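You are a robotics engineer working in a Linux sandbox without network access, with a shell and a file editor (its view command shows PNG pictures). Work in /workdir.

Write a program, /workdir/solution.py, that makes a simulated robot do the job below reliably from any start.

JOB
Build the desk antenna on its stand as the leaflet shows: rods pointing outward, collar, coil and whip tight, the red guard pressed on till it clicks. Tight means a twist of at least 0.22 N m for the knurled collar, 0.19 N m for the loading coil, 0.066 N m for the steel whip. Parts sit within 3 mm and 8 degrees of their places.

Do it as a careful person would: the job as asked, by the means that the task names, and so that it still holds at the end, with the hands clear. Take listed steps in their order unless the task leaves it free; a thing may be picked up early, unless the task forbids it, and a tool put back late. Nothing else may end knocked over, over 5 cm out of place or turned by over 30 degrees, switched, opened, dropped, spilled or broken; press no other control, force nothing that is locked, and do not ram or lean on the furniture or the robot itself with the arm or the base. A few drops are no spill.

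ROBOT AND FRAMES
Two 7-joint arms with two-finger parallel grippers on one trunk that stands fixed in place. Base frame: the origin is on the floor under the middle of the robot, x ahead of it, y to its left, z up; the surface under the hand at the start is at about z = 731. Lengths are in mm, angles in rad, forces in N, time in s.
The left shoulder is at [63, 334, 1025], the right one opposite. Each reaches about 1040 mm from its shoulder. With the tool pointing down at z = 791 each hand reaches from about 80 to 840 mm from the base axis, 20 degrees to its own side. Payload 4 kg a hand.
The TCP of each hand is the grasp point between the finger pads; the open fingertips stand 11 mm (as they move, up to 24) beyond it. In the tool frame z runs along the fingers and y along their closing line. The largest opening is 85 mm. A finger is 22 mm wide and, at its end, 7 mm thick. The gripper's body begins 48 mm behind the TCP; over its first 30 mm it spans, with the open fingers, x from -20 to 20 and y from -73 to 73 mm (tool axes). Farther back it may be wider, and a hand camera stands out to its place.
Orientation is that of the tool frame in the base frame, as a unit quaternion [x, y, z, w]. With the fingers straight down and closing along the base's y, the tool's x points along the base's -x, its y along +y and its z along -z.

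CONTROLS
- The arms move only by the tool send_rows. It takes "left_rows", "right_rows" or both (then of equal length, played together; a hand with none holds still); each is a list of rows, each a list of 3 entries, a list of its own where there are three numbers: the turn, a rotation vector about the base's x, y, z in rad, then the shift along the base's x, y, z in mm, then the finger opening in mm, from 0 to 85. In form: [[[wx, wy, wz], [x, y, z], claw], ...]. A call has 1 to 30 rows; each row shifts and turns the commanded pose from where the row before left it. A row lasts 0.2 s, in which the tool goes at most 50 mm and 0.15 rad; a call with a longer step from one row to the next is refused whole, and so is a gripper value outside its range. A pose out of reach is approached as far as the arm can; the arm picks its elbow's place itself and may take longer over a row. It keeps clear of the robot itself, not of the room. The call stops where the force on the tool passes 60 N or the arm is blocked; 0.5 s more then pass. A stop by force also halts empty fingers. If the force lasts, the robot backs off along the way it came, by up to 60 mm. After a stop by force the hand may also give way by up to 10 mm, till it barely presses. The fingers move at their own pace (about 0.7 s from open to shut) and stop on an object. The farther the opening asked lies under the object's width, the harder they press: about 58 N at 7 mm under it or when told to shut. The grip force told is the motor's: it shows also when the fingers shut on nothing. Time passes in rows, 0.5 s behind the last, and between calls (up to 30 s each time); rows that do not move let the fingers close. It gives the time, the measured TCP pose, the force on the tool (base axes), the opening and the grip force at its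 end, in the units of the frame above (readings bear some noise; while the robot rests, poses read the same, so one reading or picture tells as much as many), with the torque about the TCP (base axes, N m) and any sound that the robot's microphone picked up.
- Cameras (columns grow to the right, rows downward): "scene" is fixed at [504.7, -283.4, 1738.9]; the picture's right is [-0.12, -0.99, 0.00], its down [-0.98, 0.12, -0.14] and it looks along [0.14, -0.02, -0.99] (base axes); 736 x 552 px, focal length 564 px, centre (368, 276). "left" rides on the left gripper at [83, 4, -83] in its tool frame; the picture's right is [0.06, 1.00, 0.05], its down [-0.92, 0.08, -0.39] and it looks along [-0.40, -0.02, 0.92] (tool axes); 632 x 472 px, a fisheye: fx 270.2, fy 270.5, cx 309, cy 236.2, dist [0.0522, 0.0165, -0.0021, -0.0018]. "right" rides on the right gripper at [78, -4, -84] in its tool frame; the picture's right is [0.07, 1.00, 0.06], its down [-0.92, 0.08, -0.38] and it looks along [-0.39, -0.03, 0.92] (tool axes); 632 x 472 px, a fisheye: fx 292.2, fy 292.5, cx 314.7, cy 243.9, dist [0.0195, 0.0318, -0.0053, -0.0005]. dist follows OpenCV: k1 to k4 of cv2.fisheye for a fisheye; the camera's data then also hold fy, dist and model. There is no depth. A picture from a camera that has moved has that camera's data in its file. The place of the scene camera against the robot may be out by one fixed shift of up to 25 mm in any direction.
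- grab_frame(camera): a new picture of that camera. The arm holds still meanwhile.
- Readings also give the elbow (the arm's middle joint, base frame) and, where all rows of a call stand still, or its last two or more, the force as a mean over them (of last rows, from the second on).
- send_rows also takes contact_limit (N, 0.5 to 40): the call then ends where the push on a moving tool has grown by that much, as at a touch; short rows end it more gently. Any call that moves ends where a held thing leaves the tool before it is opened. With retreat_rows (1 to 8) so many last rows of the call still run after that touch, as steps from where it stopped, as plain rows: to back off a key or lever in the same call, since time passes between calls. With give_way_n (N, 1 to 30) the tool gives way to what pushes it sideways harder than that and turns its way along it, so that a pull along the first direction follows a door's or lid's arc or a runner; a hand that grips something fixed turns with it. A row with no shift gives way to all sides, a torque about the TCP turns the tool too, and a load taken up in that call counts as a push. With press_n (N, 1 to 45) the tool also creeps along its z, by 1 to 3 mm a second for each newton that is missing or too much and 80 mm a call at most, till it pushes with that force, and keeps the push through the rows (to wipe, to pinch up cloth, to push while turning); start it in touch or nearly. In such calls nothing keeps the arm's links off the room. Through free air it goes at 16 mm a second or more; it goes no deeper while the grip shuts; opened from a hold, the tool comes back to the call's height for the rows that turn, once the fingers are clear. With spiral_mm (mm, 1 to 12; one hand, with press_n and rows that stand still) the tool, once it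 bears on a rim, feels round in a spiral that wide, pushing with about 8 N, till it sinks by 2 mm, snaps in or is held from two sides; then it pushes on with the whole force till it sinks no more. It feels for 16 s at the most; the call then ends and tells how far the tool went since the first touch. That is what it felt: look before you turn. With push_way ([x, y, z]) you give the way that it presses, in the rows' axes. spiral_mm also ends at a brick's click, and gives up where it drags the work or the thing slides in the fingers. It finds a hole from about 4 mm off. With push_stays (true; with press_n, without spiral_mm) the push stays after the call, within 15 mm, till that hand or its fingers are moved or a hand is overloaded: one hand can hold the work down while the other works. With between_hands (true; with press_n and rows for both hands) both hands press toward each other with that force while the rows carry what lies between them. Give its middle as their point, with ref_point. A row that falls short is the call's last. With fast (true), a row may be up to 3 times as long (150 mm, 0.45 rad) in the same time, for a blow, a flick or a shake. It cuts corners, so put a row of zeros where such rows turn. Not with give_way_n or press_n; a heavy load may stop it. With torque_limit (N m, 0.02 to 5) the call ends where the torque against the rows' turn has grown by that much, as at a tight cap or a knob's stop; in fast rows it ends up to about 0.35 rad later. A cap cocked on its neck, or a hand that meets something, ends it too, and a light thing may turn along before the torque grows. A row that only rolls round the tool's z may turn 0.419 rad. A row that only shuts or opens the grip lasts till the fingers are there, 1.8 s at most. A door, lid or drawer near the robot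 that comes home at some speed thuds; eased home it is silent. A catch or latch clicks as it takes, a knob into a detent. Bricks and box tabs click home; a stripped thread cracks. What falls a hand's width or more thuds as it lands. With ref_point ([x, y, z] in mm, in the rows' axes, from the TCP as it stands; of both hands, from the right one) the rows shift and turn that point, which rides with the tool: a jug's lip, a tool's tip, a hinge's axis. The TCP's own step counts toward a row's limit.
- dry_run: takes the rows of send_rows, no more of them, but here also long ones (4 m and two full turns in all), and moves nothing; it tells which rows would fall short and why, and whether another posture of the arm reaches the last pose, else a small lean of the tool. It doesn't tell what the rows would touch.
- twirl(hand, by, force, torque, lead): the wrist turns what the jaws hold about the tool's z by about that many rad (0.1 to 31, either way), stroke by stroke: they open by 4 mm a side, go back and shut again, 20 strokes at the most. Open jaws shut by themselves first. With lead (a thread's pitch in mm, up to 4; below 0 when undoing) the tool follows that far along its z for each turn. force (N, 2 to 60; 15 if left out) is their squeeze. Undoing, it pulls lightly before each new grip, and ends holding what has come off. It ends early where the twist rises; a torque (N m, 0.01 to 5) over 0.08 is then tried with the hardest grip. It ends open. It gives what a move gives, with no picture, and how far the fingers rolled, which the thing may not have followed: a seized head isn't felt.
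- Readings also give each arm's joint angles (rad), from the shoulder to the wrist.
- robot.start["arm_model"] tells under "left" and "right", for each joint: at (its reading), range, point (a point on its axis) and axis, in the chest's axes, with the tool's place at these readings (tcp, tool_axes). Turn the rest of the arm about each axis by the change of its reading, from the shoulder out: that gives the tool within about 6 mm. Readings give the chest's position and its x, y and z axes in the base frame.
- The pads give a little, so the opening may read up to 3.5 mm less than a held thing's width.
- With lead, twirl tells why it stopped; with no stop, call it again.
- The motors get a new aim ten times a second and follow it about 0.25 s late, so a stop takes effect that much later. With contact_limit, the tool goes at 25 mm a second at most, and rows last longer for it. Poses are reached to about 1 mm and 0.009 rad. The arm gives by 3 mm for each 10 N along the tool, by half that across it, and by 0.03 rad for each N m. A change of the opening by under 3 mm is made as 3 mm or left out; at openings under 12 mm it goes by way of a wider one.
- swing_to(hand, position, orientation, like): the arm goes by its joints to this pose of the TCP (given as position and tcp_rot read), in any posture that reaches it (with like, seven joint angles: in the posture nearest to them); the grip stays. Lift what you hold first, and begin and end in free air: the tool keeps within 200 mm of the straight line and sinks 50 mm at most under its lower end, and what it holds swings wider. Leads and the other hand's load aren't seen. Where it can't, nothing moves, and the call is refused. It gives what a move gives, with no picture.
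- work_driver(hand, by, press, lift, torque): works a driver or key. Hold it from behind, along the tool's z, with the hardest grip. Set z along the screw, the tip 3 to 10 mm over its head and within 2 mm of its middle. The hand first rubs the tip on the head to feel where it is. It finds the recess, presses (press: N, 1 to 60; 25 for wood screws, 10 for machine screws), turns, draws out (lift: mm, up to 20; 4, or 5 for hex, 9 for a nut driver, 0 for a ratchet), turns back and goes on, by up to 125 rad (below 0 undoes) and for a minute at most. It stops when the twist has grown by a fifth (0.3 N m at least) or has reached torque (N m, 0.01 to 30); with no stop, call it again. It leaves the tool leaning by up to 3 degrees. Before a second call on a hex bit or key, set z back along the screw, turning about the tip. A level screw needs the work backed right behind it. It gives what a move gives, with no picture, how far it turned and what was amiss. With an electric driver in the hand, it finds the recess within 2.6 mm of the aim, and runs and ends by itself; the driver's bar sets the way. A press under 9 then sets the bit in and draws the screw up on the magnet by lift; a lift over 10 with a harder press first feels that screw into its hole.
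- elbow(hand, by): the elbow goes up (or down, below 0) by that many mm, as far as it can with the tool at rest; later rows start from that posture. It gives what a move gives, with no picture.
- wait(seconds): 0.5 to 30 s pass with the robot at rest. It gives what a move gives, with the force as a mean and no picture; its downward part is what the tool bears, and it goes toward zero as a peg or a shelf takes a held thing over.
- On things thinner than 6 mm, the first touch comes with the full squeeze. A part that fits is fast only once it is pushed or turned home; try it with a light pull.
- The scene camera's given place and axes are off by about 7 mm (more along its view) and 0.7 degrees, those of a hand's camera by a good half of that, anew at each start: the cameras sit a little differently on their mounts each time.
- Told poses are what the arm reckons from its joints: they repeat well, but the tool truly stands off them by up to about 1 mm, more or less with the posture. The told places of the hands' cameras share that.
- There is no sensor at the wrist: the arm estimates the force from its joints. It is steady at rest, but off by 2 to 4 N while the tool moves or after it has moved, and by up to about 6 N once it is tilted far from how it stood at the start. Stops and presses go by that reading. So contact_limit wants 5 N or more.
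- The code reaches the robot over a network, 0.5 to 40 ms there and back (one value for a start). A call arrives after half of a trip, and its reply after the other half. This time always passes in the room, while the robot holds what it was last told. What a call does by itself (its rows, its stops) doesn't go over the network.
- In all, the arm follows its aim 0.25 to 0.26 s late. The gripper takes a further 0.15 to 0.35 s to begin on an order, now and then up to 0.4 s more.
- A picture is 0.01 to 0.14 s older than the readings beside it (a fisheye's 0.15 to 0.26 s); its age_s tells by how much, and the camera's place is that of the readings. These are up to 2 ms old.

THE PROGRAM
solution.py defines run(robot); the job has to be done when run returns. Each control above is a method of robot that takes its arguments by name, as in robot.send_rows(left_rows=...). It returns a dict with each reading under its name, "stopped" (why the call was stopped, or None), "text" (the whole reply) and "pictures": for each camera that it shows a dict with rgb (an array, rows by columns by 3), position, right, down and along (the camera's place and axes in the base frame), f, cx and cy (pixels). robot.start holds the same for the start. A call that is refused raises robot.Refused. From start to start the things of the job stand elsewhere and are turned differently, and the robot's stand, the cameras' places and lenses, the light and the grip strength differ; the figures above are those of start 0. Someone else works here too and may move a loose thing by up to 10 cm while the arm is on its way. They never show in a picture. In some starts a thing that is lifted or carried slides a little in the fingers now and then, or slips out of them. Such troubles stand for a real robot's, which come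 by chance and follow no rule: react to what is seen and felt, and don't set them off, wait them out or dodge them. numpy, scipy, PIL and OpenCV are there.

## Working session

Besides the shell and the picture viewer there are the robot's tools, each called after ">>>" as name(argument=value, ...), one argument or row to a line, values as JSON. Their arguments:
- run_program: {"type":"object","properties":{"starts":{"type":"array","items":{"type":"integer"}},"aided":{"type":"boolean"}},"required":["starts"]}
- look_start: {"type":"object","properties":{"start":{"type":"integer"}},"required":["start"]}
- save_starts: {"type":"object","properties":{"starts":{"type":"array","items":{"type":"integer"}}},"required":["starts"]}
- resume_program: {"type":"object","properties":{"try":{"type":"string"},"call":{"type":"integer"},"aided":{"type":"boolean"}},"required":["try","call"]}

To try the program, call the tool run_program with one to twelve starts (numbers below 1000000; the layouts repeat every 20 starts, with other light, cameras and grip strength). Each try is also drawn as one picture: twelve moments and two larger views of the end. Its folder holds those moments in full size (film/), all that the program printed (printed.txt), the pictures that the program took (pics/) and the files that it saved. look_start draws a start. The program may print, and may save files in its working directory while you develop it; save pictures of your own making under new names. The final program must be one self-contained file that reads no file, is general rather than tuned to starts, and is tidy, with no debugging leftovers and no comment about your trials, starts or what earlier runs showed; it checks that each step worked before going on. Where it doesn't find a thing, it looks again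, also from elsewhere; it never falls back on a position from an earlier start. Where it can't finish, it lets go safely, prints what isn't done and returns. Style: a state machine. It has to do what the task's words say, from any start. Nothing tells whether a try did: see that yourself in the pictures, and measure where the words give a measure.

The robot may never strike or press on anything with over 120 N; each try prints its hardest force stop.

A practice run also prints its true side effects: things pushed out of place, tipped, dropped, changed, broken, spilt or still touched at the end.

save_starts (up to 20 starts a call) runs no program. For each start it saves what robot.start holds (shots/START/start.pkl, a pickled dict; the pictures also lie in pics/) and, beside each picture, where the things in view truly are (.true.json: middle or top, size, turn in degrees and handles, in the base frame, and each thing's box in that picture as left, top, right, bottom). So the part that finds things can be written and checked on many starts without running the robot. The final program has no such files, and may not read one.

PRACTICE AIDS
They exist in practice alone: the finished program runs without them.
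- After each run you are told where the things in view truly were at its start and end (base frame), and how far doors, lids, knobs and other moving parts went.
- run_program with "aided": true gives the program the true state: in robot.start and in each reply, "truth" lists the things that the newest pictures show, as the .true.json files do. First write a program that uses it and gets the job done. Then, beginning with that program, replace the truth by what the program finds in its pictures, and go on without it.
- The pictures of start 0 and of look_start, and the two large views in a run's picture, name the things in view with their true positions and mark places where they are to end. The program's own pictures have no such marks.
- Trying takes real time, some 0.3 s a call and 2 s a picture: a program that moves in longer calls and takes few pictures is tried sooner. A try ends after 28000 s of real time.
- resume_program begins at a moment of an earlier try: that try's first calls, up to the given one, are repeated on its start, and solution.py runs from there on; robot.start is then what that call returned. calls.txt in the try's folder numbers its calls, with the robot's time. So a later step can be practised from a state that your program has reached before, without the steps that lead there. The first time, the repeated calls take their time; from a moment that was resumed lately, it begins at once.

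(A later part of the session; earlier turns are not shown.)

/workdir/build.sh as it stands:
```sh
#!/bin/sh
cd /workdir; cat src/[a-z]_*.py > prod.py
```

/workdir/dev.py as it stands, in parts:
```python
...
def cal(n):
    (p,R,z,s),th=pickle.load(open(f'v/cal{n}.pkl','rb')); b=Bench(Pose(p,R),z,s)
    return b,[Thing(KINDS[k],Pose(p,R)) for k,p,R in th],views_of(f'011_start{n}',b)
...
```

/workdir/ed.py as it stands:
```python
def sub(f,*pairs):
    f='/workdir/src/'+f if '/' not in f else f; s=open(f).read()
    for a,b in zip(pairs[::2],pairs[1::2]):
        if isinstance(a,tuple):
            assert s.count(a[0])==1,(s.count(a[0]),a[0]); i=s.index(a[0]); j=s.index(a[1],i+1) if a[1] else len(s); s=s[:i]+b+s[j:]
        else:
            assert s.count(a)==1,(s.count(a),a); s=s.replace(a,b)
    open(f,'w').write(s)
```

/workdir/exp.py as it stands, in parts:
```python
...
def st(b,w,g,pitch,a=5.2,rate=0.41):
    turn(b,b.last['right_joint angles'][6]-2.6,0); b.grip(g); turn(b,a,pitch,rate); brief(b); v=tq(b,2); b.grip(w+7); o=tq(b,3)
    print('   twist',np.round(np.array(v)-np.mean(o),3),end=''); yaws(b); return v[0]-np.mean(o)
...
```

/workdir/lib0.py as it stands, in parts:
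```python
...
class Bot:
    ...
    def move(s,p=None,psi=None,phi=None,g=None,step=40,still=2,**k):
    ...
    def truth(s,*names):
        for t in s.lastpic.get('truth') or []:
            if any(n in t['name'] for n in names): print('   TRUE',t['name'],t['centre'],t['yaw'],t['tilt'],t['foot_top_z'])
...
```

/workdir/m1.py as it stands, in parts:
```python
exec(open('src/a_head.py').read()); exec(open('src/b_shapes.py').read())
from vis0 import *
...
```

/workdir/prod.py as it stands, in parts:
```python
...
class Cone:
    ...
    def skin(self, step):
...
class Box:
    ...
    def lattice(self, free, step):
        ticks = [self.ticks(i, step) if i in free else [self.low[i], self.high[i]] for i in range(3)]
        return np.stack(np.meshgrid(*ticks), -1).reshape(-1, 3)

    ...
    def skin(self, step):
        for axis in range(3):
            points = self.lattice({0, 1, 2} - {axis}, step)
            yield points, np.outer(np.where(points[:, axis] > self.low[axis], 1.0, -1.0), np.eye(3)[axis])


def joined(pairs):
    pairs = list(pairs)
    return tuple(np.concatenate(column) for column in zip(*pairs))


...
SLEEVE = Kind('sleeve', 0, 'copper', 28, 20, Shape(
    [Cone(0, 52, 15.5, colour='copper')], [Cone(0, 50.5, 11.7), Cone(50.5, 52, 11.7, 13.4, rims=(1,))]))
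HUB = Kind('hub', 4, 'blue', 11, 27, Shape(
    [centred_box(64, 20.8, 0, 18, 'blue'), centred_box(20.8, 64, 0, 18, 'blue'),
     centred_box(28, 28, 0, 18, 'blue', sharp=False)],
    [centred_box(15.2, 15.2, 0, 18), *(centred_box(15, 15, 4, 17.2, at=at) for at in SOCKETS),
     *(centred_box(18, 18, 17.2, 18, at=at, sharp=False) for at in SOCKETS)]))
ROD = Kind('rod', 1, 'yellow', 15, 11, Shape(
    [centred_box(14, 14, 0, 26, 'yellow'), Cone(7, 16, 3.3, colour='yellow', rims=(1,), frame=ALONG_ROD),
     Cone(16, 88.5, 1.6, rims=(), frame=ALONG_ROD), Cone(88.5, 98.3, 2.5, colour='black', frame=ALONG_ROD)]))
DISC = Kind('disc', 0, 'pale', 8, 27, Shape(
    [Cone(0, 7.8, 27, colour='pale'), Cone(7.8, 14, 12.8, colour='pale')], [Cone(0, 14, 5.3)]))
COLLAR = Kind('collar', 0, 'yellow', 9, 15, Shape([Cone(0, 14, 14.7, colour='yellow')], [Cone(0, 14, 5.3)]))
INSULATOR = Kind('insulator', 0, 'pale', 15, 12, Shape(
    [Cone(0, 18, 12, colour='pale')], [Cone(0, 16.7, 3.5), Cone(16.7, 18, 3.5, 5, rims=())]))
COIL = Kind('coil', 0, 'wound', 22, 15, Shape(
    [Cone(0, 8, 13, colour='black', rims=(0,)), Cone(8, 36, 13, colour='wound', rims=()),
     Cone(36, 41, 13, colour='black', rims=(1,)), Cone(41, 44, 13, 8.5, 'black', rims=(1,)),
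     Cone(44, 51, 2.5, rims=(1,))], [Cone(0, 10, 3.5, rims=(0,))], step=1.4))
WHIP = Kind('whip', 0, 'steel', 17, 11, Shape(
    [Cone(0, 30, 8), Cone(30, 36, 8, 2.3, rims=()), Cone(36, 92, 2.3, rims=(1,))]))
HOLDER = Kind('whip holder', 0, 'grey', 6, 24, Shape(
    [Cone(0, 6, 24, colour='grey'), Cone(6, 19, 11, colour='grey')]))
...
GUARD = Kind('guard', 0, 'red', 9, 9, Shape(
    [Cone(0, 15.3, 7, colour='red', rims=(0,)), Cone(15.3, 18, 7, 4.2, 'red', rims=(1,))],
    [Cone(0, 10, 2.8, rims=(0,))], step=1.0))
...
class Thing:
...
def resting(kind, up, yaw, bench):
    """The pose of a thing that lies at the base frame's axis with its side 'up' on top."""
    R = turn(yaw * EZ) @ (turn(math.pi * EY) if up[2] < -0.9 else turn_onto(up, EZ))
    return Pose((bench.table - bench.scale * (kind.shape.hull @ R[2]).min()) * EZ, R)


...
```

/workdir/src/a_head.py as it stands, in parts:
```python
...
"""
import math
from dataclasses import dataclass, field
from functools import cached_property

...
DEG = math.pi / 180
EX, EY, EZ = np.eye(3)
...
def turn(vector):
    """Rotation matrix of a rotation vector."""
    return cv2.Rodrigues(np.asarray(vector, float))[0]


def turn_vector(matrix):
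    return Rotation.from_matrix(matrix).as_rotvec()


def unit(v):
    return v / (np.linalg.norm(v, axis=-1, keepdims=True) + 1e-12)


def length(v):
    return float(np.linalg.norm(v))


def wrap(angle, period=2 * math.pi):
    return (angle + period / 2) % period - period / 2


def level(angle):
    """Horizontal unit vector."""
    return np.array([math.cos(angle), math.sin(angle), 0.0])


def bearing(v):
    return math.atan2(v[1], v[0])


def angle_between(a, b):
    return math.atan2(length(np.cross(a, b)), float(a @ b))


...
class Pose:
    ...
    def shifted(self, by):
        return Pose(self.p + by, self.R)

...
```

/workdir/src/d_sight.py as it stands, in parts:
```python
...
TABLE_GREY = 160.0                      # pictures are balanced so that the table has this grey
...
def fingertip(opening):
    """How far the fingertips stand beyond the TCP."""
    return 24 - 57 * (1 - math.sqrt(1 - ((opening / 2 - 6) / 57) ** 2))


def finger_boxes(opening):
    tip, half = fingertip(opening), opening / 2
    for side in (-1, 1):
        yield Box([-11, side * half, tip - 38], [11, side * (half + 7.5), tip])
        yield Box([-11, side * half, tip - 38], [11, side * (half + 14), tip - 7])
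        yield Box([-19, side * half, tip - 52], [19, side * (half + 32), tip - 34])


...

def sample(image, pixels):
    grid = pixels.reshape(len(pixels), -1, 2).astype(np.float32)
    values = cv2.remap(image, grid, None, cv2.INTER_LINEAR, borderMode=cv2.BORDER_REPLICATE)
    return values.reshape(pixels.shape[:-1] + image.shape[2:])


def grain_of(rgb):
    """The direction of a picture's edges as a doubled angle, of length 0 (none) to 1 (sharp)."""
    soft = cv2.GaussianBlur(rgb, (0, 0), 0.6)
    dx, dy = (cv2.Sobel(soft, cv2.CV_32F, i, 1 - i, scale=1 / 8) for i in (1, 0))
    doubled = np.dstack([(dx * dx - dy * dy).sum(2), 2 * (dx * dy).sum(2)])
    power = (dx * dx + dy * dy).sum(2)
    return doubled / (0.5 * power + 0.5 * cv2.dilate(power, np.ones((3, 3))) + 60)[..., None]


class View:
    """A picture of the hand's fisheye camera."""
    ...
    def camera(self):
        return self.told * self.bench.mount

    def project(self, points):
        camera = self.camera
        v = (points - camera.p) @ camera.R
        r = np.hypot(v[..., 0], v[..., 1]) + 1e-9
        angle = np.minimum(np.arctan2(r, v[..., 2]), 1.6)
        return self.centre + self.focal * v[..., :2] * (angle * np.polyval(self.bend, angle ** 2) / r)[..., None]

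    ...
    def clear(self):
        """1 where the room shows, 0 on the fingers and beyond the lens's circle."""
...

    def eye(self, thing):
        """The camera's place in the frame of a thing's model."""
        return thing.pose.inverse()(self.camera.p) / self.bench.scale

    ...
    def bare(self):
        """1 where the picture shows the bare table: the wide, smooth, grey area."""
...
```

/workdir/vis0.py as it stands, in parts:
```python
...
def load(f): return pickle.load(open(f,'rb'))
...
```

```bash
cd /workdir && ls runs/012_start10/pics | head -8; df -h . | tail -1; du -sh runs; cat > src/f_arm.py <<'E'

# ---------------------------------------------------------------- the arm

SHOULDER = np.array([61.0, -335.0, 1025.0])
UPPER_ARM, FOREARM, WRIST_TO_TCP = 420.8, 314.4, 309.5
FINGERS_DOWN = np.diag([1.0, -1.0, -1.0])
EASY_SPIN = 25 * DEG                    # the hand's spin against the arm's bearing with the wrist mid-range
OPEN, SHUT = 85.0, 0.0


class Trouble(Exception):
    """A step went wrong and may be tried again."""


class Dropped(Trouble):
    """The part is no longer in the fingers."""


class CannotFinish(Exception):
    """There is no way to go on."""


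def stacked(poses):
    return np.array([pose.p for pose in poses]), np.array([pose.R for pose in poses])


def dot(a, b):
    return (a * b).sum(-1)


def elbows(wrists, swivel):
    """Where the elbow is when it is swung outward by an angle."""
    way = unit(wrists - SHOULDER)
    span = np.clip(np.linalg.norm(wrists - SHOULDER, axis=1, keepdims=True), 245, 734)
    along = (UPPER_ARM ** 2 - FOREARM ** 2 + span ** 2) / (2 * span)
    right = unit(np.cross(way, EZ))
    out = math.cos(swivel) * np.cross(right, way) + math.sin(swivel) * right
    return SHOULDER + along * way + np.sqrt(UPPER_ARM ** 2 - along ** 2) * out


def excess(value, easy, limit):
    """A cost that grows from 0 at an easy value to 10 at the limit, and is endless beyond."""
    part = np.maximum((value - easy) / (limit - easy), 0)
    return np.where(part > 1, np.inf, 10 * part ** 2)


def strain(tools):
    """How awkward each tool pose is for the arm."""
    p, R = stacked(tools)
    fingers, closing = R[:, :, 2], R[:, :, 1]
    wrists = p - WRIST_TO_TCP * fingers
    span = np.linalg.norm(wrists - SHOULDER, axis=1)
    costs = []
    for swivel in (0, 20 * DEG, 40 * DEG, 60 * DEG):
        elbow = elbows(wrists, swivel)
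        forearm = unit(wrists - elbow)
        hinge = unit(np.cross(forearm, fingers))
        roll, bend, spin = np.arccos(np.clip([dot(unit(np.cross(elbow - SHOULDER, forearm)), hinge),
                                              dot(forearm, fingers), -dot(hinge, closing)], -1, 1))
        costs.append(excess(roll, 1.5, 2.5) + excess(bend, 1.7, 1.98) + excess(bend, 0.7, 0.25)
                     + excess(spin, 1.5, 2.75) + 4 * (swivel - 35 * DEG) ** 2)
    return np.min(costs, 0) + excess(span, 680, 729) + excess(span, 360, 280) + excess(wrists[:, 0], 260, 170)


def hand(spin, lean=np.zeros(3)):
    """The tool's axes: fingers down, spun about the vertical, then leant by a rotation vector."""
    return turn(lean) @ turn(spin * EZ) @ FINGERS_DOWN


def lean_of(tool):
    return unit(np.cross(-EZ, tool.R[:, 2])) * angle_between(-EZ, tool.R[:, 2])


def spin_of(tool, near=0.0):
    """The hand's spin, counted so that the wrist's last joint is within half a turn of an angle."""
    middle = bearing(tool.p - WRIST_TO_TCP * tool.R[:, 2] - SHOULDER) + EASY_SPIN + near
    return middle + wrap(bearing(turn(-lean_of(tool)) @ tool.R[:, 0]) - middle)


def row(a, b, opening):
    return [turn_vector(b.R @ a.R.T).tolist(), (b.p - a.p).tolist(), float(opening)]


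def straight(a, b, step):
    """The poses after a on the straight way to b."""
    swing = turn_vector(b.R @ a.R.T)
    count = max(1, math.ceil(length(b.p - a.p) / step), math.ceil(length(swing) / 0.13))
    return [Pose(a.p + t * (b.p - a.p), turn(t * swing) @ a.R) for t in np.arange(1, count + 1) / count]


class Arm:
    """The robot's right arm."""

    def __init__(self, robot, bench):
        self.robot, self.bench, self.reply = robot, bench, robot.start
        self.asked = OPEN
        self.heard = ''

    def pose(self, side):
        return Pose(np.array(self.reply[side + '_position'], float),
                    Rotation.from_quat(self.reply[side + '_tcp_rot']).as_matrix())

    @property
    def tool(self):
        return self.pose('right')

    @property
    def spin(self):
        return spin_of(self.tool, self.reply['right_joint angles'][6])

    @property
    def width(self):
        return self.reply['right_grip_width']

    @property
    def force(self):
        return np.array(self.reply['right_ft_force'], float)

    def moment(self, axis):
        """The torque on the tool about a vertical axis, in N m."""
        return self.reply['right_wrist_torque'][2] + np.cross(self.tool.p - axis, self.force)[2] / 1000

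    def look(self):
        picture = self.robot.grab_frame(camera='right')['pictures']['right']
        return View(picture, self.tool, self.width, self.bench)

    def wait(self, seconds=0.5):
        self.reply = self.robot.wait(seconds=seconds)

    def send(self, rows, side='right', **options):
        """Plays rows. Tells whether a limit among the options ended them."""
        for first in range(0, len(rows), 30):
            self.reply = self.robot.send_rows(**{side + '_rows': rows[first:first + 30]}, **options)
            self.heard += str(self.reply.get('heard') or '')
            stopped = self.reply['stopped']
            if stopped and 'left the tool' in stopped:
                raise Dropped('the part slipped out of the fingers')
            if stopped and not options:
                raise Trouble('the arm was stopped: ' + stopped)
            if stopped:
                return True
        return False

    def follow(self, path, rest=0, **options):
        poses = [self.tool, *path, *[path[-1]] * rest]
        return self.send([row(a, b, self.asked) for a, b in zip(poses, poses[1:])], **options)

    def can_follow(self, path):
        poses = [self.tool, *path[::-(len(path) // 30 + 1)][::-1]]
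        answer = self.robot.dry_run(right_rows=[row(a, b, self.asked) for a, b in zip(poses, poses[1:])])
        return 'right hand would fall short' not in answer

    def shift(self, by, step=25.0, **options):
        return self.follow(straight(self.tool, self.tool.shifted(by), step), **options)

    def stay(self, rows, **options):
        return self.follow([self.tool] * rows, **options)

    def grip(self, opening):
        self.asked = min(max(opening, SHUT), OPEN)
        self.stay(1)

    def settle(self, goal, within=0.3):
        """Corrects the small errors that the sticking joints leave after a move."""
        for _ in range(7):
            tool = self.tool
            off, swing = goal.p - tool.p, turn_vector(goal.R @ tool.R.T)
            if length(off * [1, 1, 0.4]) < within and length(swing) < within / 35:
                return
            gain = 1.0 if length(off) > 2.5 or length(swing) > 0.03 else 0.65
            self.follow(straight(tool, Pose(tool.p + gain * off, turn(gain * swing) @ tool.R), 20))
        if length(goal.p - self.tool.p) > 3:
            raise Trouble('the arm does not reach its aim')

    def park_left(self):
        start = self.pose('left')
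        above = Pose(np.array([*start.p[:2], 1100]), start.R)
        aside = Pose(np.array([380.0, 420.0, 1100.0]), turn(-60 * DEG * EZ) @ start.R)
        poses = [start, *straight(start, above, 45), *straight(above, aside, 45)]
        self.send([row(a, b, OPEN) for a, b in zip(poses, poses[1:])], 'left')

E
cat > src/g_room.py <<'E'

# ---------------------------------------------------------------- keeping clear

def spheres(boxes, margin):
    """Rows of x, y, z and radius that fill boxes, with their corners."""
    rows = []
    for box in boxes:
        radius = (box.high - box.low).min() / 2
        ticks = [np.linspace(low + radius, high - radius, math.ceil((high - low) / radius - 1.01))
                 for low, high in zip(box.low, box.high)]
        rows += [[*centre, radius + margin] for centre in itertools.product(*ticks)]
        rows += [[*corner, margin] for corner in box.lattice((), 1)]
    return np.array(rows)


HAND_BODY = np.vstack([
    spheres([Box([-19, -70, -86], [19, 70, -48])], 1.0),
    spheres([Box([-55, -18, -125], [-30, 18, -85]), Box([62, -16, -140], [100, 16, -82]),
             Box([38, -47, -172], [78, 47, -138])], 5.0),
    [[0, 0, -115, 48], [0, 0, -150, 52], *([0, 0, -z, 60] for z in (190, 230, 270, 310))]])


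class Obstacles:
    def __init__(self, points, table):
        self.tree, self.table = cKDTree(points), table

    def gaps(self, centres, radii):
        """The least gap, up to 30 mm, of each set of spheres."""
        gaps = np.full(centres.shape[:2], 30.0)
        for size in np.unique(np.ceil(radii / 20)):
            chosen = np.ceil(radii / 20) == size
            gaps[:, chosen] = self.tree.query(centres[:, chosen], distance_upper_bound=20 * size + 30)[0] - radii[chosen]
        return np.minimum(gaps.min(1), 30.0)

    def clearance(self, tools, opening, load=np.zeros((0, 4)), airborne=False):
        """The gap that the arm, the hand and its load keep at each tool pose."""
        p, R = stacked(tools)
        balls = np.vstack([HAND_BODY, spheres(finger_boxes(opening), 0.5), load])
        centres = p[:, None] + balls[:, :3] @ R.transpose(0, 2, 1)
        wrists = p - WRIST_TO_TCP * R[:, :, 2]
        forearm = np.stack([wrists + t * (elbows(wrists, swivel) - wrists)
                            for swivel in (15 * DEG, 55 * DEG) for t in (0.2, 0.4, 0.6)], 1)
        heights = (centres[..., 2] - balls[:, 3] - self.table)[:, :None if airborne else len(HAND_BODY)]
        return np.min([self.gaps(centres, balls[:, 3]), self.gaps(forearm, np.full(6, 60.0)), heights.min(1)], 0)


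class Room:
    """What stands on the table: the known things, and a height map of everything else."""
    CELL = 4.0

    def __init__(self, bench):
        self.bench, self.things = bench, []
        self.grid = np.dstack(np.meshgrid(np.arange(100, 1200, self.CELL), np.arange(-1200, 450, self.CELL), indexing='ij'))
        self.bare = np.zeros(self.grid.shape[:2], bool)
        self.clutter = np.zeros((0, 3))

    def surface(self, thing):
        return thing.pose(thing.kind.shape.hull * self.bench.scale)

    def at_height(self, cells, height):
        return np.column_stack([self.grid[cells], np.zeros(cells.sum()) + self.bench.table + height])

    def distance_to(self, points):
        """How far each cell is from the nearest of some points, seen from above."""
        free = np.ones(self.bare.shape, np.uint8)
        cells = np.round((points[:, :2] - self.grid[0, 0]) / self.CELL).astype(int)
        free[tuple(np.clip(cells, 0, np.array(free.shape) - 1).T)] = 0
        return self.CELL * cv2.distanceTransform(free, cv2.DIST_L2, 5)

    def carve(self, views):
        """Maps the unknown things: space is free where some picture shows bare table through it."""
        def hidden(cells, height):
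            cells = cells.copy()
            for view in views:
                if cells.any():
                    cells[cells] = sample(view.bare, view.project(self.at_height(cells, height))) == 0
            return cells

        taken = hidden(np.ones_like(self.bare), 2)
        known = np.vstack([self.surface(thing)[thing.kind.shape.hull[:, 0] < thing.kind.size + 6] for thing in self.things])
        taken = ndimage.binary_opening(taken & (self.distance_to(known) > 10), np.ones((3, 3)), border_value=1)
        self.bare = ~taken
        taken = ndimage.binary_erosion(taken, border_value=1)
        taken &= ~np.logical_and.accumulate(taken, 0)            # the floor before the table's edge
        limit = self.height_limit(taken, views)
        layers = []
        for height in np.arange(4, 330, 6.0):
            above = hidden(taken, height + 14) & (limit > height + 6)
            layers.append(self.at_height(taken & ~(above & ndimage.binary_erosion(taken, border_value=1)), height))
            taken = above
        self.clutter = np.vstack(layers)

    def height_limit(self, taken, views):
        """Things on the table are low, but for the white leaflets that lean back at its far side."""
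        back = np.logical_and.accumulate(taken[::-1], 0)[::-1]
        depth = self.CELL * np.cumsum(back, 0)
        points = self.at_height(back, 10)
        light, seen = np.zeros((2, len(points)))
        for view in views:
            pixels = view.project(points)
            weight = sample(view.clear, pixels) * unit(view.camera.p - points)[:, 2] ** 8
            light, seen = light + weight * (sample(view.rgb, pixels).min(1) > 0.6 * TABLE_GREY), seen + weight
        dark = np.zeros(back.shape, np.float32)
        dark[back] = light < 0.5 * seen
        dark = ndimage.maximum_filter(ndimage.uniform_filter(dark, 7) > 0.6, 9)
        slope = 12 + 1.55 * ndimage.maximum_filter(depth, (1, 11))
        return np.where(back, np.maximum(slope, 105 * dark), 105)

    def obstacles(self, without=None, also=()):
        points = [self.surface(thing) for thing in (*self.things, *also) if thing is not without]
        return Obstacles(np.vstack([self.clutter, np.zeros((1, 3)), *points]), self.bench.table)

    def free_spots(self, thing, stand, count=5):
        """Roomy places within easy reach to put a thing down, the handiest first."""
        others = np.vstack([self.surface(other) for other in self.things if other is not thing])
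        room = np.minimum(self.distance_to(others), self.distance_to(self.at_height(~self.bare, 0)))
        room -= thing.kind.shape.radius
        reach, to_stand, to_thing = (np.linalg.norm(self.grid - p[:2], axis=2) for p in (SHOULDER, stand.pose.p, thing.pose.p))
        cost = (excess(room, 70, 10) + excess(reach, 560, 690) + excess(reach, 420, 300) + excess(to_stand, 250, 170)
                + to_thing / 100 + to_stand / 200)
        spots = []
        while len(spots) < count and np.isfinite(cost.min()):
            spot = self.grid[np.unravel_index(cost.argmin(), cost.shape)]
            cost[np.linalg.norm(self.grid - spot, axis=2) < 70] = np.inf
            spots.append(np.array([*spot, 0]))
        return spots


def within_reach(pose, span=712.0):
    """The pose, drawn in level toward the shoulder as far as the arm needs."""
    wrist = pose.p - WRIST_TO_TCP * pose.R[:, 2] - SHOULDER
    over = length(wrist[:2]) - math.sqrt(max(span ** 2 - wrist[2] ** 2, 1e4))
    return pose.shifted(-max(over, 0) * level(bearing(wrist)))


def routes(start, spin, goal, step):
    """Ways from one tool pose to another, the lowest first: up, across, and down."""
    turns = np.array([[spin, *lean_of(start)], [spin_of(goal), *lean_of(goal)]])
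    span = max(712.0, *(length(pose.p - WRIST_TO_TCP * pose.R[:, 2] - SHOULDER) + 0.01 for pose in (start, goal)))
    across = length((goal.p - start.p)[:2])
    climb = goal.p[2] - start.p[2]
    options = [(rise, 0, short) for rise in (0, 30, 70) for short in (130, 210) if rise < climb and short < across]
    options += [(max(climb, 0) + rise, max(-climb, 0) + rise, across) for rise in (0, 25, 55, 90, 130, 180, 240, 310)]
    for first, last, short in options:
        turning_point = goal.p + (start.p - goal.p) * short / (across + 1e-9)
        corners = np.array([start.p, start.p + first * EZ, [*turning_point[:2], start.p[2] + first],
                            [*turning_point[:2], goal.p[2] + last], goal.p + last * EZ, goal.p])
        legs = np.linalg.norm(np.diff(corners, axis=0), axis=1)
        shares = np.cumsum([0, 0, legs[1], legs[2], legs[3] + 1, 0])
        states = np.hstack([corners, turns[0] + np.outer(shares / shares[-1], turns[1] - turns[0])])
        path = [start]
        for a, b in zip(states, states[1:]):
            count = math.ceil(max(length((b - a)[:3]) / step, length((b - a)[3:]) / 0.11) - 1e-3)
            for state in np.linspace(a, b, count + 1)[1:]:
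                path += straight(path[-1], within_reach(Pose(state[:3], hand(state[3], state[4:])), span), 49)
        yield path[1:] or [goal]

E
cat > src/h_plan.py <<'E'

# ---------------------------------------------------------------- choosing a hold

@dataclass(frozen=True, eq=False)
class Grip:
    """A place on a part that the pads can take, at the nominal size."""
    centre: tuple
    width: float
    floor: float = 0.0      # the pads stay above this height on the part while it is mounted
    leans: tuple = ()       # least and most angle in degrees of the fingers to its axis for mounting
    axes: tuple = ()        # the lines on which the fingers can close; any, if the part is round


GRIPS = {
    SLEEVE: [Grip((0, 0, 41), 31, 20, (30, 45))],
    HUB: [Grip((0, 0, 11), 64, 1.5, (25, 45), (EX, EY))],
    ROD: [Grip((4.5, 0, 22), 14, 15.7, (0, 35), (EY,)), Grip((0, 0, 15), 14, axes=(EY,)), Grip((0, 0, 13), 26, axes=(EZ,))],
    DISC: [Grip((0, 0, 6), 54, 1, (0, 30))],
    COLLAR: [Grip((0, 0, 9), 29.5, 2, (0, 0))],
    INSULATOR: [Grip((0, 0, 12), 24, 2.5, (0, 35))],
    COIL: [Grip((0, 0, 24), 25.7, 6, (0, 20))],
    WHIP: [Grip((0, 0, 50), 4.5, 38, (0, 25)), Grip((0, 0, 22), 16)],
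    GUARD: [Grip((0, 0, 9), 14, -20, (0, 90))],
}
HOVER = 45.0                # how high the hand waits over a part, and how high it lifts it
STEEPEST = 58 * DEG         # the most that the hand leans at the table


@dataclass(frozen=True, eq=False)
class Plan:
    cost: float
    hold: Pose              # the tool in the part's frame
    width: float
    opening: float
    targets: list           # poses of the part that will do
    rise: float             # how far straight up the way must be free there


def hold_axes(thing, grip):
    """The tool's axes, in a thing's frame, with which it can come at a grip from above."""
    up = thing.pose.R[2]
    if grip.axes:
        lines = [side * axis for axis in grip.axes for side in (-1, 1)]
    elif abs(up[2]) > 0.97:
        lines = [level(angle * DEG) for angle in range(0, 360, 15)]
    else:
        lines = [level(bearing(up) + (side + off) * DEG) for side in (-90, 90) for off in (0, -15, 15)]
    for closing in lines:
        first = -EZ if abs(closing[2]) < 0.9 else -EX
        for pitch in np.arange(0, 360, 5) * DEG:
            fingers = first * math.cos(pitch) + np.cross(closing, first) * math.sin(pitch)
            if -fingers @ up > math.cos(STEEPEST):
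                yield np.column_stack([np.cross(closing, fingers), closing, fingers])


def deepest_hold(centre, width, R, floors):
    """The hold that covers a grip's centre best with the pads above some planes, and by how much it does."""
    aside = np.arange(-7.0, 8.0)
    depth = np.full(len(aside), 11.0)
    for normal, height in floors:
        x, y, z = normal @ R
        room = centre @ normal + aside * x - 11 * abs(x) - (width / 2 + 12) * abs(y) - height
        depth = np.minimum(depth, room / max(-z, 1e-3))
    cover = np.minimum(depth, 11 - abs(aside))
    best = (cover - 0.2 * abs(aside)).argmax()
    return Pose(centre + R @ [aside[best], 0, depth[best] - fingertip(width)], R), cover[best]


def column_costs(tools, rise, opening, obstacles):
    """The cost of coming straight down onto each tool pose from a height."""
    costs = np.maximum(strain(tools), strain([tool.shifted(rise * EZ) for tool in tools]))
    usable = np.flatnonzero(np.isfinite(costs))
    if len(usable):
        heights = np.linspace(0, rise, 2 + int(rise / 22))
        gaps = obstacles.clearance([tools[i].shifted(h * EZ) for i in usable for h in heights], opening)
        costs[usable] += excess(gaps.reshape(len(usable), -1).min(1), 9, 0.8)
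    return costs


def placings(hold, targets, rise, opening, obstacles):
    """The targets that can be reached with a hold, with their costs, the best first."""
    tools = [target * hold for target in targets]
    easiest = np.argsort(strain(tools))[:40]
    costs = column_costs([tools[i] for i in easiest], rise, opening, obstacles)
    return [(costs[i], targets[easiest[i]]) for i in np.argsort(costs) if np.isfinite(costs[i])]


def best_plan(thing, targets, rise, mounting, obstacles, scale, shunned=()):
    """The cheapest way to hold a thing both where it lies and at one of some targets; None if there is none."""
    hull = thing.kind.shape.hull * scale
    itself = Obstacles(hull, -np.inf)
    up, up_then = thing.pose.R[2], targets[0].R[2]
    options = []
    for grip in GRIPS[thing.kind]:
        if mounting and not grip.leans:
            continue
        least, most = np.array(grip.leans) * DEG if mounting else (0, STEEPEST)
        floors = [(up, (hull @ up).min() + 1.6), (up_then, grip.floor * scale if mounting else (hull @ up_then).min() + 2)]
        width, holds, costs = grip.width * scale, [], []
        for R in hold_axes(thing, grip):
            lean, lean_then = (math.acos(np.clip(-R[:, 2] @ u, -1, 1)) for u in (up, up_then))
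            if least - 0.01 < lean_then < most + 0.01:
                hold, cover = deepest_hold(np.array(grip.centre) * scale, width, R, floors)
                if cover > 0.5 and itself.gaps(hold(HAND_BODY[None, :, :3]), HAND_BODY[:, 3])[0] > 1:
                    tried = sum(length(turn_vector(R @ other.R.T)) < 0.3 for other in shunned)
                    holds.append(hold)
                    costs.append(3 * lean ** 2 + 3 * lean_then ** 2 + 12 * abs(R[:, 1] @ up)
                                 + 0.6 * float(excess(cover, 5, 0.5)) + 8 * tried)
        for spare, penalty in ((16, 0), (8, 3)) if holds else ():
            opening = min(width + spare, OPEN)
            here = column_costs([thing.pose * hold for hold in holds], HOVER, opening, obstacles)
            options += [Plan(a + b + penalty, hold, width, opening, targets, rise)
                        for a, b, hold in zip(costs, here, holds) if np.isfinite(b)]
    best, known = None, {}
    for option in sorted(options, key=lambda plan: plan.cost):
        if best and option.cost >= best.cost:
            break
        hold = option.hold
        alike = thing.kind.folds == 0 and abs(up_then[2]) > 0.9
        key = tuple(np.round([*hold.R[2], hold.p[2]] if alike else [*hold.R.ravel(), *hold.p], 2))
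        if key not in known:
            known[key] = min([np.inf, *(cost for cost, _ in placings(hold, targets, rise, option.width + 8, obstacles))])
        if option.cost + known[key] < (best.cost if best else np.inf):
            best = replace(option, cost=option.cost + known[key])
    return best

E
python3 - <<'E'
from ed import sub
sub('a_head.py',"import math\nfrom dataclasses import dataclass, field\n","import copy\nimport itertools\nimport math\nfrom dataclasses import dataclass, field, replace\nfrom enum import Enum\n")
sub('d_sight.py',("def sample(","def grain_of"),'''def sample(image, pixels):
    """An image's values between its pixels, for any array of them."""
    count = pixels.size // 2
    grid = np.zeros((count // 256 + 1, 256, 2), np.float32)
    grid.reshape(-1, 2)[:count] = pixels.reshape(-1, 2)
    values = cv2.remap(image, grid, None, cv2.INTER_LINEAR, borderMode=cv2.BORDER_REPLICATE)
    return values.reshape(-1, *image.shape[2:])[:count].reshape(pixels.shape[:-1] + image.shape[2:])


''',
"    def eye(self, thing):",'''    def without(self, things):
        """The same picture with some things blanked out, as they hide what is behind them."""
        mask = self.clear.copy()
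        for thing in things:
            for solid in thing.kind.shape.solids:
                outline = self.project(thing.pose(joined(solid.skin(4))[0] * self.bench.scale))
                outline = cv2.convexHull(np.round(outline).astype(np.int32))
                cv2.fillConvexPoly(mask, outline, 0)
                cv2.polylines(mask, [outline], True, 0, 5)
        other = copy.copy(self)
        other.mask = mask
        return other

    def eye(self, thing):''')
E
./build.sh; cat > t10.py <<'E'
from dev import *
for n in map(int,sys.argv[1:]):
    b,things,V=cal(n); room=Room(b); w=[t for t in things if t.kind is WHIP][0]; room.things=things+[Thing(HOLDER,w.pose.shifted(-6*b.scale*EZ))]
    t0=time.time(); room.carve(V[:17]); print('--',n,len(room.clutter),round(time.time()-t0,1)); st=things[0]
    T=pickle.load(open(f'runs/011_start{n}/truth.pkl','rb')); print('yaw err',wrap(bearing(st.pose.R[:,0])/DEG-T[0]['yaw'],90))
    for t in things[1:]:
        z,top={SLEEVE:(22,162),HUB:(76,162),ROD:(80,125),DISC:(106,162),COLLAR:(120,162),INSULATOR:(134,162),COIL:(152,190),WHIP:(196,240),GUARD:(278,300)}[t.kind]
        N=24 if t.kind.folds==0 else 4
        tg=[st.pose*Pose(np.zeros(3),turn(EZ*a))*Pose(b.scale*(z*EZ+21.5*EX*(t.kind is ROD))) for a in np.arange(N)*2*np.pi/N]
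        t0=time.time(); ob=room.obstacles(t); p=best_plan(t,tg,(top-z)*b.scale+10,True,ob,b.scale); how='mount'
        if not p:
            tg=[resting(t.kind,EZ,a,b).shifted(s) for s in room.free_spots(t,st) for a in np.arange(18)*20*DEG]; p=best_plan(t,tg,45,False,ob,b.scale); how='table'
        if p:
            c,g=placings(p.hold,p.targets,p.rise,p.width+8,ob)[0]; a=t.pose*p.hold; g=g*p.hold
            print(t.kind.name[:4],how,f'{p.cost:.1f}/{c:.1f} lean{length(lean_of(a))/DEG:.0f}>{length(lean_of(g))/DEG:.0f} spin{spin_of(a)/DEG:.0f}>{spin_of(g)/DEG:.0f} {time.time()-t0:.1f}s',end=' | ')
        else: print(t.kind.name,'NONE',end=' | ')
    print()
E
python3 t10.py 1 2 3 > v/o1 2>&1 & python3 t10.py 4 9 15 > v/o2 2>&1; wait; cat v/o1 v/o2
```

```text
418_right.json
418_right.png
430_right.json
430_right.png
438_right.json
438_right.png
447_right.json
447_right.png
/dev/vda        252G  2.0G   80G   3% /
525M	runs
-- 1 46167 2.6
yaw err -1.0179167383472745
slee mount 1.8/0.1 lean30>30 spin81>69 0.5s | hub mount 1.7/0.0 lean30>30 spin-64>99 0.3s | rod mount 0.1/0.0 lean0>0 spin-81>99 0.1s | rod mount 0.1/0.0 lean0>0 spin24>99 0.1s | rod mount 0.1/0.0 lean0>0 spin-117>99 0.1s | rod mount 0.1/0.0 lean0>0 spin-65>9 0.1s | disc mount 2.1/0.0 lean25>25 spin-44>69 0.3s | insu mount 0.5/0.0 lean15>15 spin-4>9 0.6s | coll mount 0.1/0.0 lean0>0 spin-38>-66 0.3s | coil table 6.1/1.1 lean35>55 spin160>100 0.3s | whip mount 0.5/0.0 lean15>15 spin-64>-51 1.2s | guar mount 6.7/0.0 lean5>85 spin30>-126 0.1s | 
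-- 2 37335 2.2
yaw err 0.34347779523977806
slee mount 1.9/0.3 lean30>30 spin-104>-77 1.0s | hub mount 1.5/0.3 lean25>25 spin-11>88 0.1s | rod mount 0.1/0.0 lean5>5 spin8>-2 0.2s | rod mount 2.5/1.3 lean20>20 spin93>-2 0.2s | rod mount 0.1/0.0 lean5>5 spin46>88 0.1s | rod mount 0.5/0.0 lean10>10 spin41>-2 0.2s | disc mount 0.4/0.0 lean0>0 spin4>-17 1.0s | insu mount 2.2/0.0 lean30>30 spin74>73 0.5s | coll mount 0.1/0.0 lean0>0 spin52>13 0.3s | coil table 4.8/0.8 lean40>50 spin51>120 0.4s | whip mount 0.8/0.0 lean20>20 spin-13>88 0.7s | guar mount 7.0/0.9 lean25>65 spin86>73 0.2s | 
-- 3 37757 2.1
yaw err 0.19457914360796735
slee mount 1.9/0.2 lean30>30 spin62>76 1.0s | hub mount 1.7/0.5 lean25>25 spin37>91 0.2s | rod mount 0.1/0.0 lean5>5 spin4>1 0.2s | rod mount 5.5/0.2 lean20>20 spin-20>1 0.1s | rod mount 0.1/0.0 lean5>5 spin-73>91 0.1s | rod mount 1.0/0.9 lean5>5 spin8>1 0.2s | disc mount 0.3/0.0 lean0>0 spin12>46 0.6s | insu mount 1.7/0.0 lean30>30 spin69>1 0.3s | coll mount 5.3/0.0 lean0>0 spin-41>-29 0.2s | coil table 6.3/1.0 lean35>55 spin189>100 0.6s | whip mount 0.5/0.0 lean15>15 spin-32>-44 1.0s | guar mount 6.2/0.8 lean20>70 spin167>91 0.1s | 
-- 4 38041 2.2
yaw err 0.6231532227124603
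slee mount 1.8/0.2 lean30>30 spin86>60 1.2s | hub mount 1.9/0.3 lean30>30 spin101>105 0.3s | rod mount 0.5/0.2 lean0>0 spin-73>15 0.2s | rod mount 8.2/0.0 lean10>10 spin12>15 0.2s | rod mount 0.1/0.0 lean5>5 spin25>15 0.2s | rod mount 1.0/0.5 lean15>15 spin106>105 0.2s | disc mount 1.1/0.0 lean15>15 spin3>-45 0.6s | insu mount 1.2/0.0 lean20>20 spin-12>-15 0.4s | coll mount 4.4/4.4 lean0>0 spin99>75 0.3s | coil NONE | whip mount 0.5/0.0 lean15>15 spin3>15 1.5s | guar mount 5.0/0.0 lean25>65 spin-57>-120 0.2s | 
-- 9 41740 2.4
yaw err 0.6112206604932453
slee mount 1.9/0.2 lean30>30 spin123>-40 0.6s | hub mount 1.7/0.5 lean25>25 spin-37>110 0.2s | rod mount 0.1/0.0 lean5>5 spin34>20 0.2s | rod mount 0.1/0.0 lean5>5 spin5>110 0.2s | rod mount 1.4/0.9 lean5>5 spin-63>110 0.1s | rod mount 0.1/0.0 lean5>5 spin96>20 0.2s | disc mount 0.3/0.0 lean0>0 spin33>-25 1.1s | insu mount 0.1/0.0 lean0>0 spin-53>35 1.5s | coll mount 0.1/0.0 lean0>0 spin-44>-25 0.2s | coil table 4.9/1.1 lean45>45 spin93>40 0.3s | whip mount 0.1/0.0 lean0>0 spin-91>35 2.7s | guar mount 4.8/0.0 lean35>55 spin89>-115 0.2s | 
-- 15 36802 2.1
yaw err -0.29505024209987596
slee mount 2.0/0.1 lean30>30 spin-3>63 0.9s | hub mount 1.7/0.0 lean30>30 spin121>93 0.2s | rod mount 0.1/0.1 lean0>0 spin-25>3 0.1s | rod mount 0.1/0.0 lean5>5 spin84>93 0.2s | rod mount 1.2/0.4 lean5>5 spin22>3 0.1s | rod mount 0.1/0.0 lean5>5 spin8>93 0.1s | disc mount 1.6/0.0 lean20>20 spin-2>3 0.5s | insu mount 0.1/0.0 lean5>5 spin93>3 1.0s | coll mount 9.2/0.0 lean0>0 spin88>3 0.2s | coil NONE | whip mount 2.1/0.0 lean25>25 spin-21>-27 0.3s | guar mount 8.0/0.1 lean30>60 spin-52>48 0.1s | 
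```

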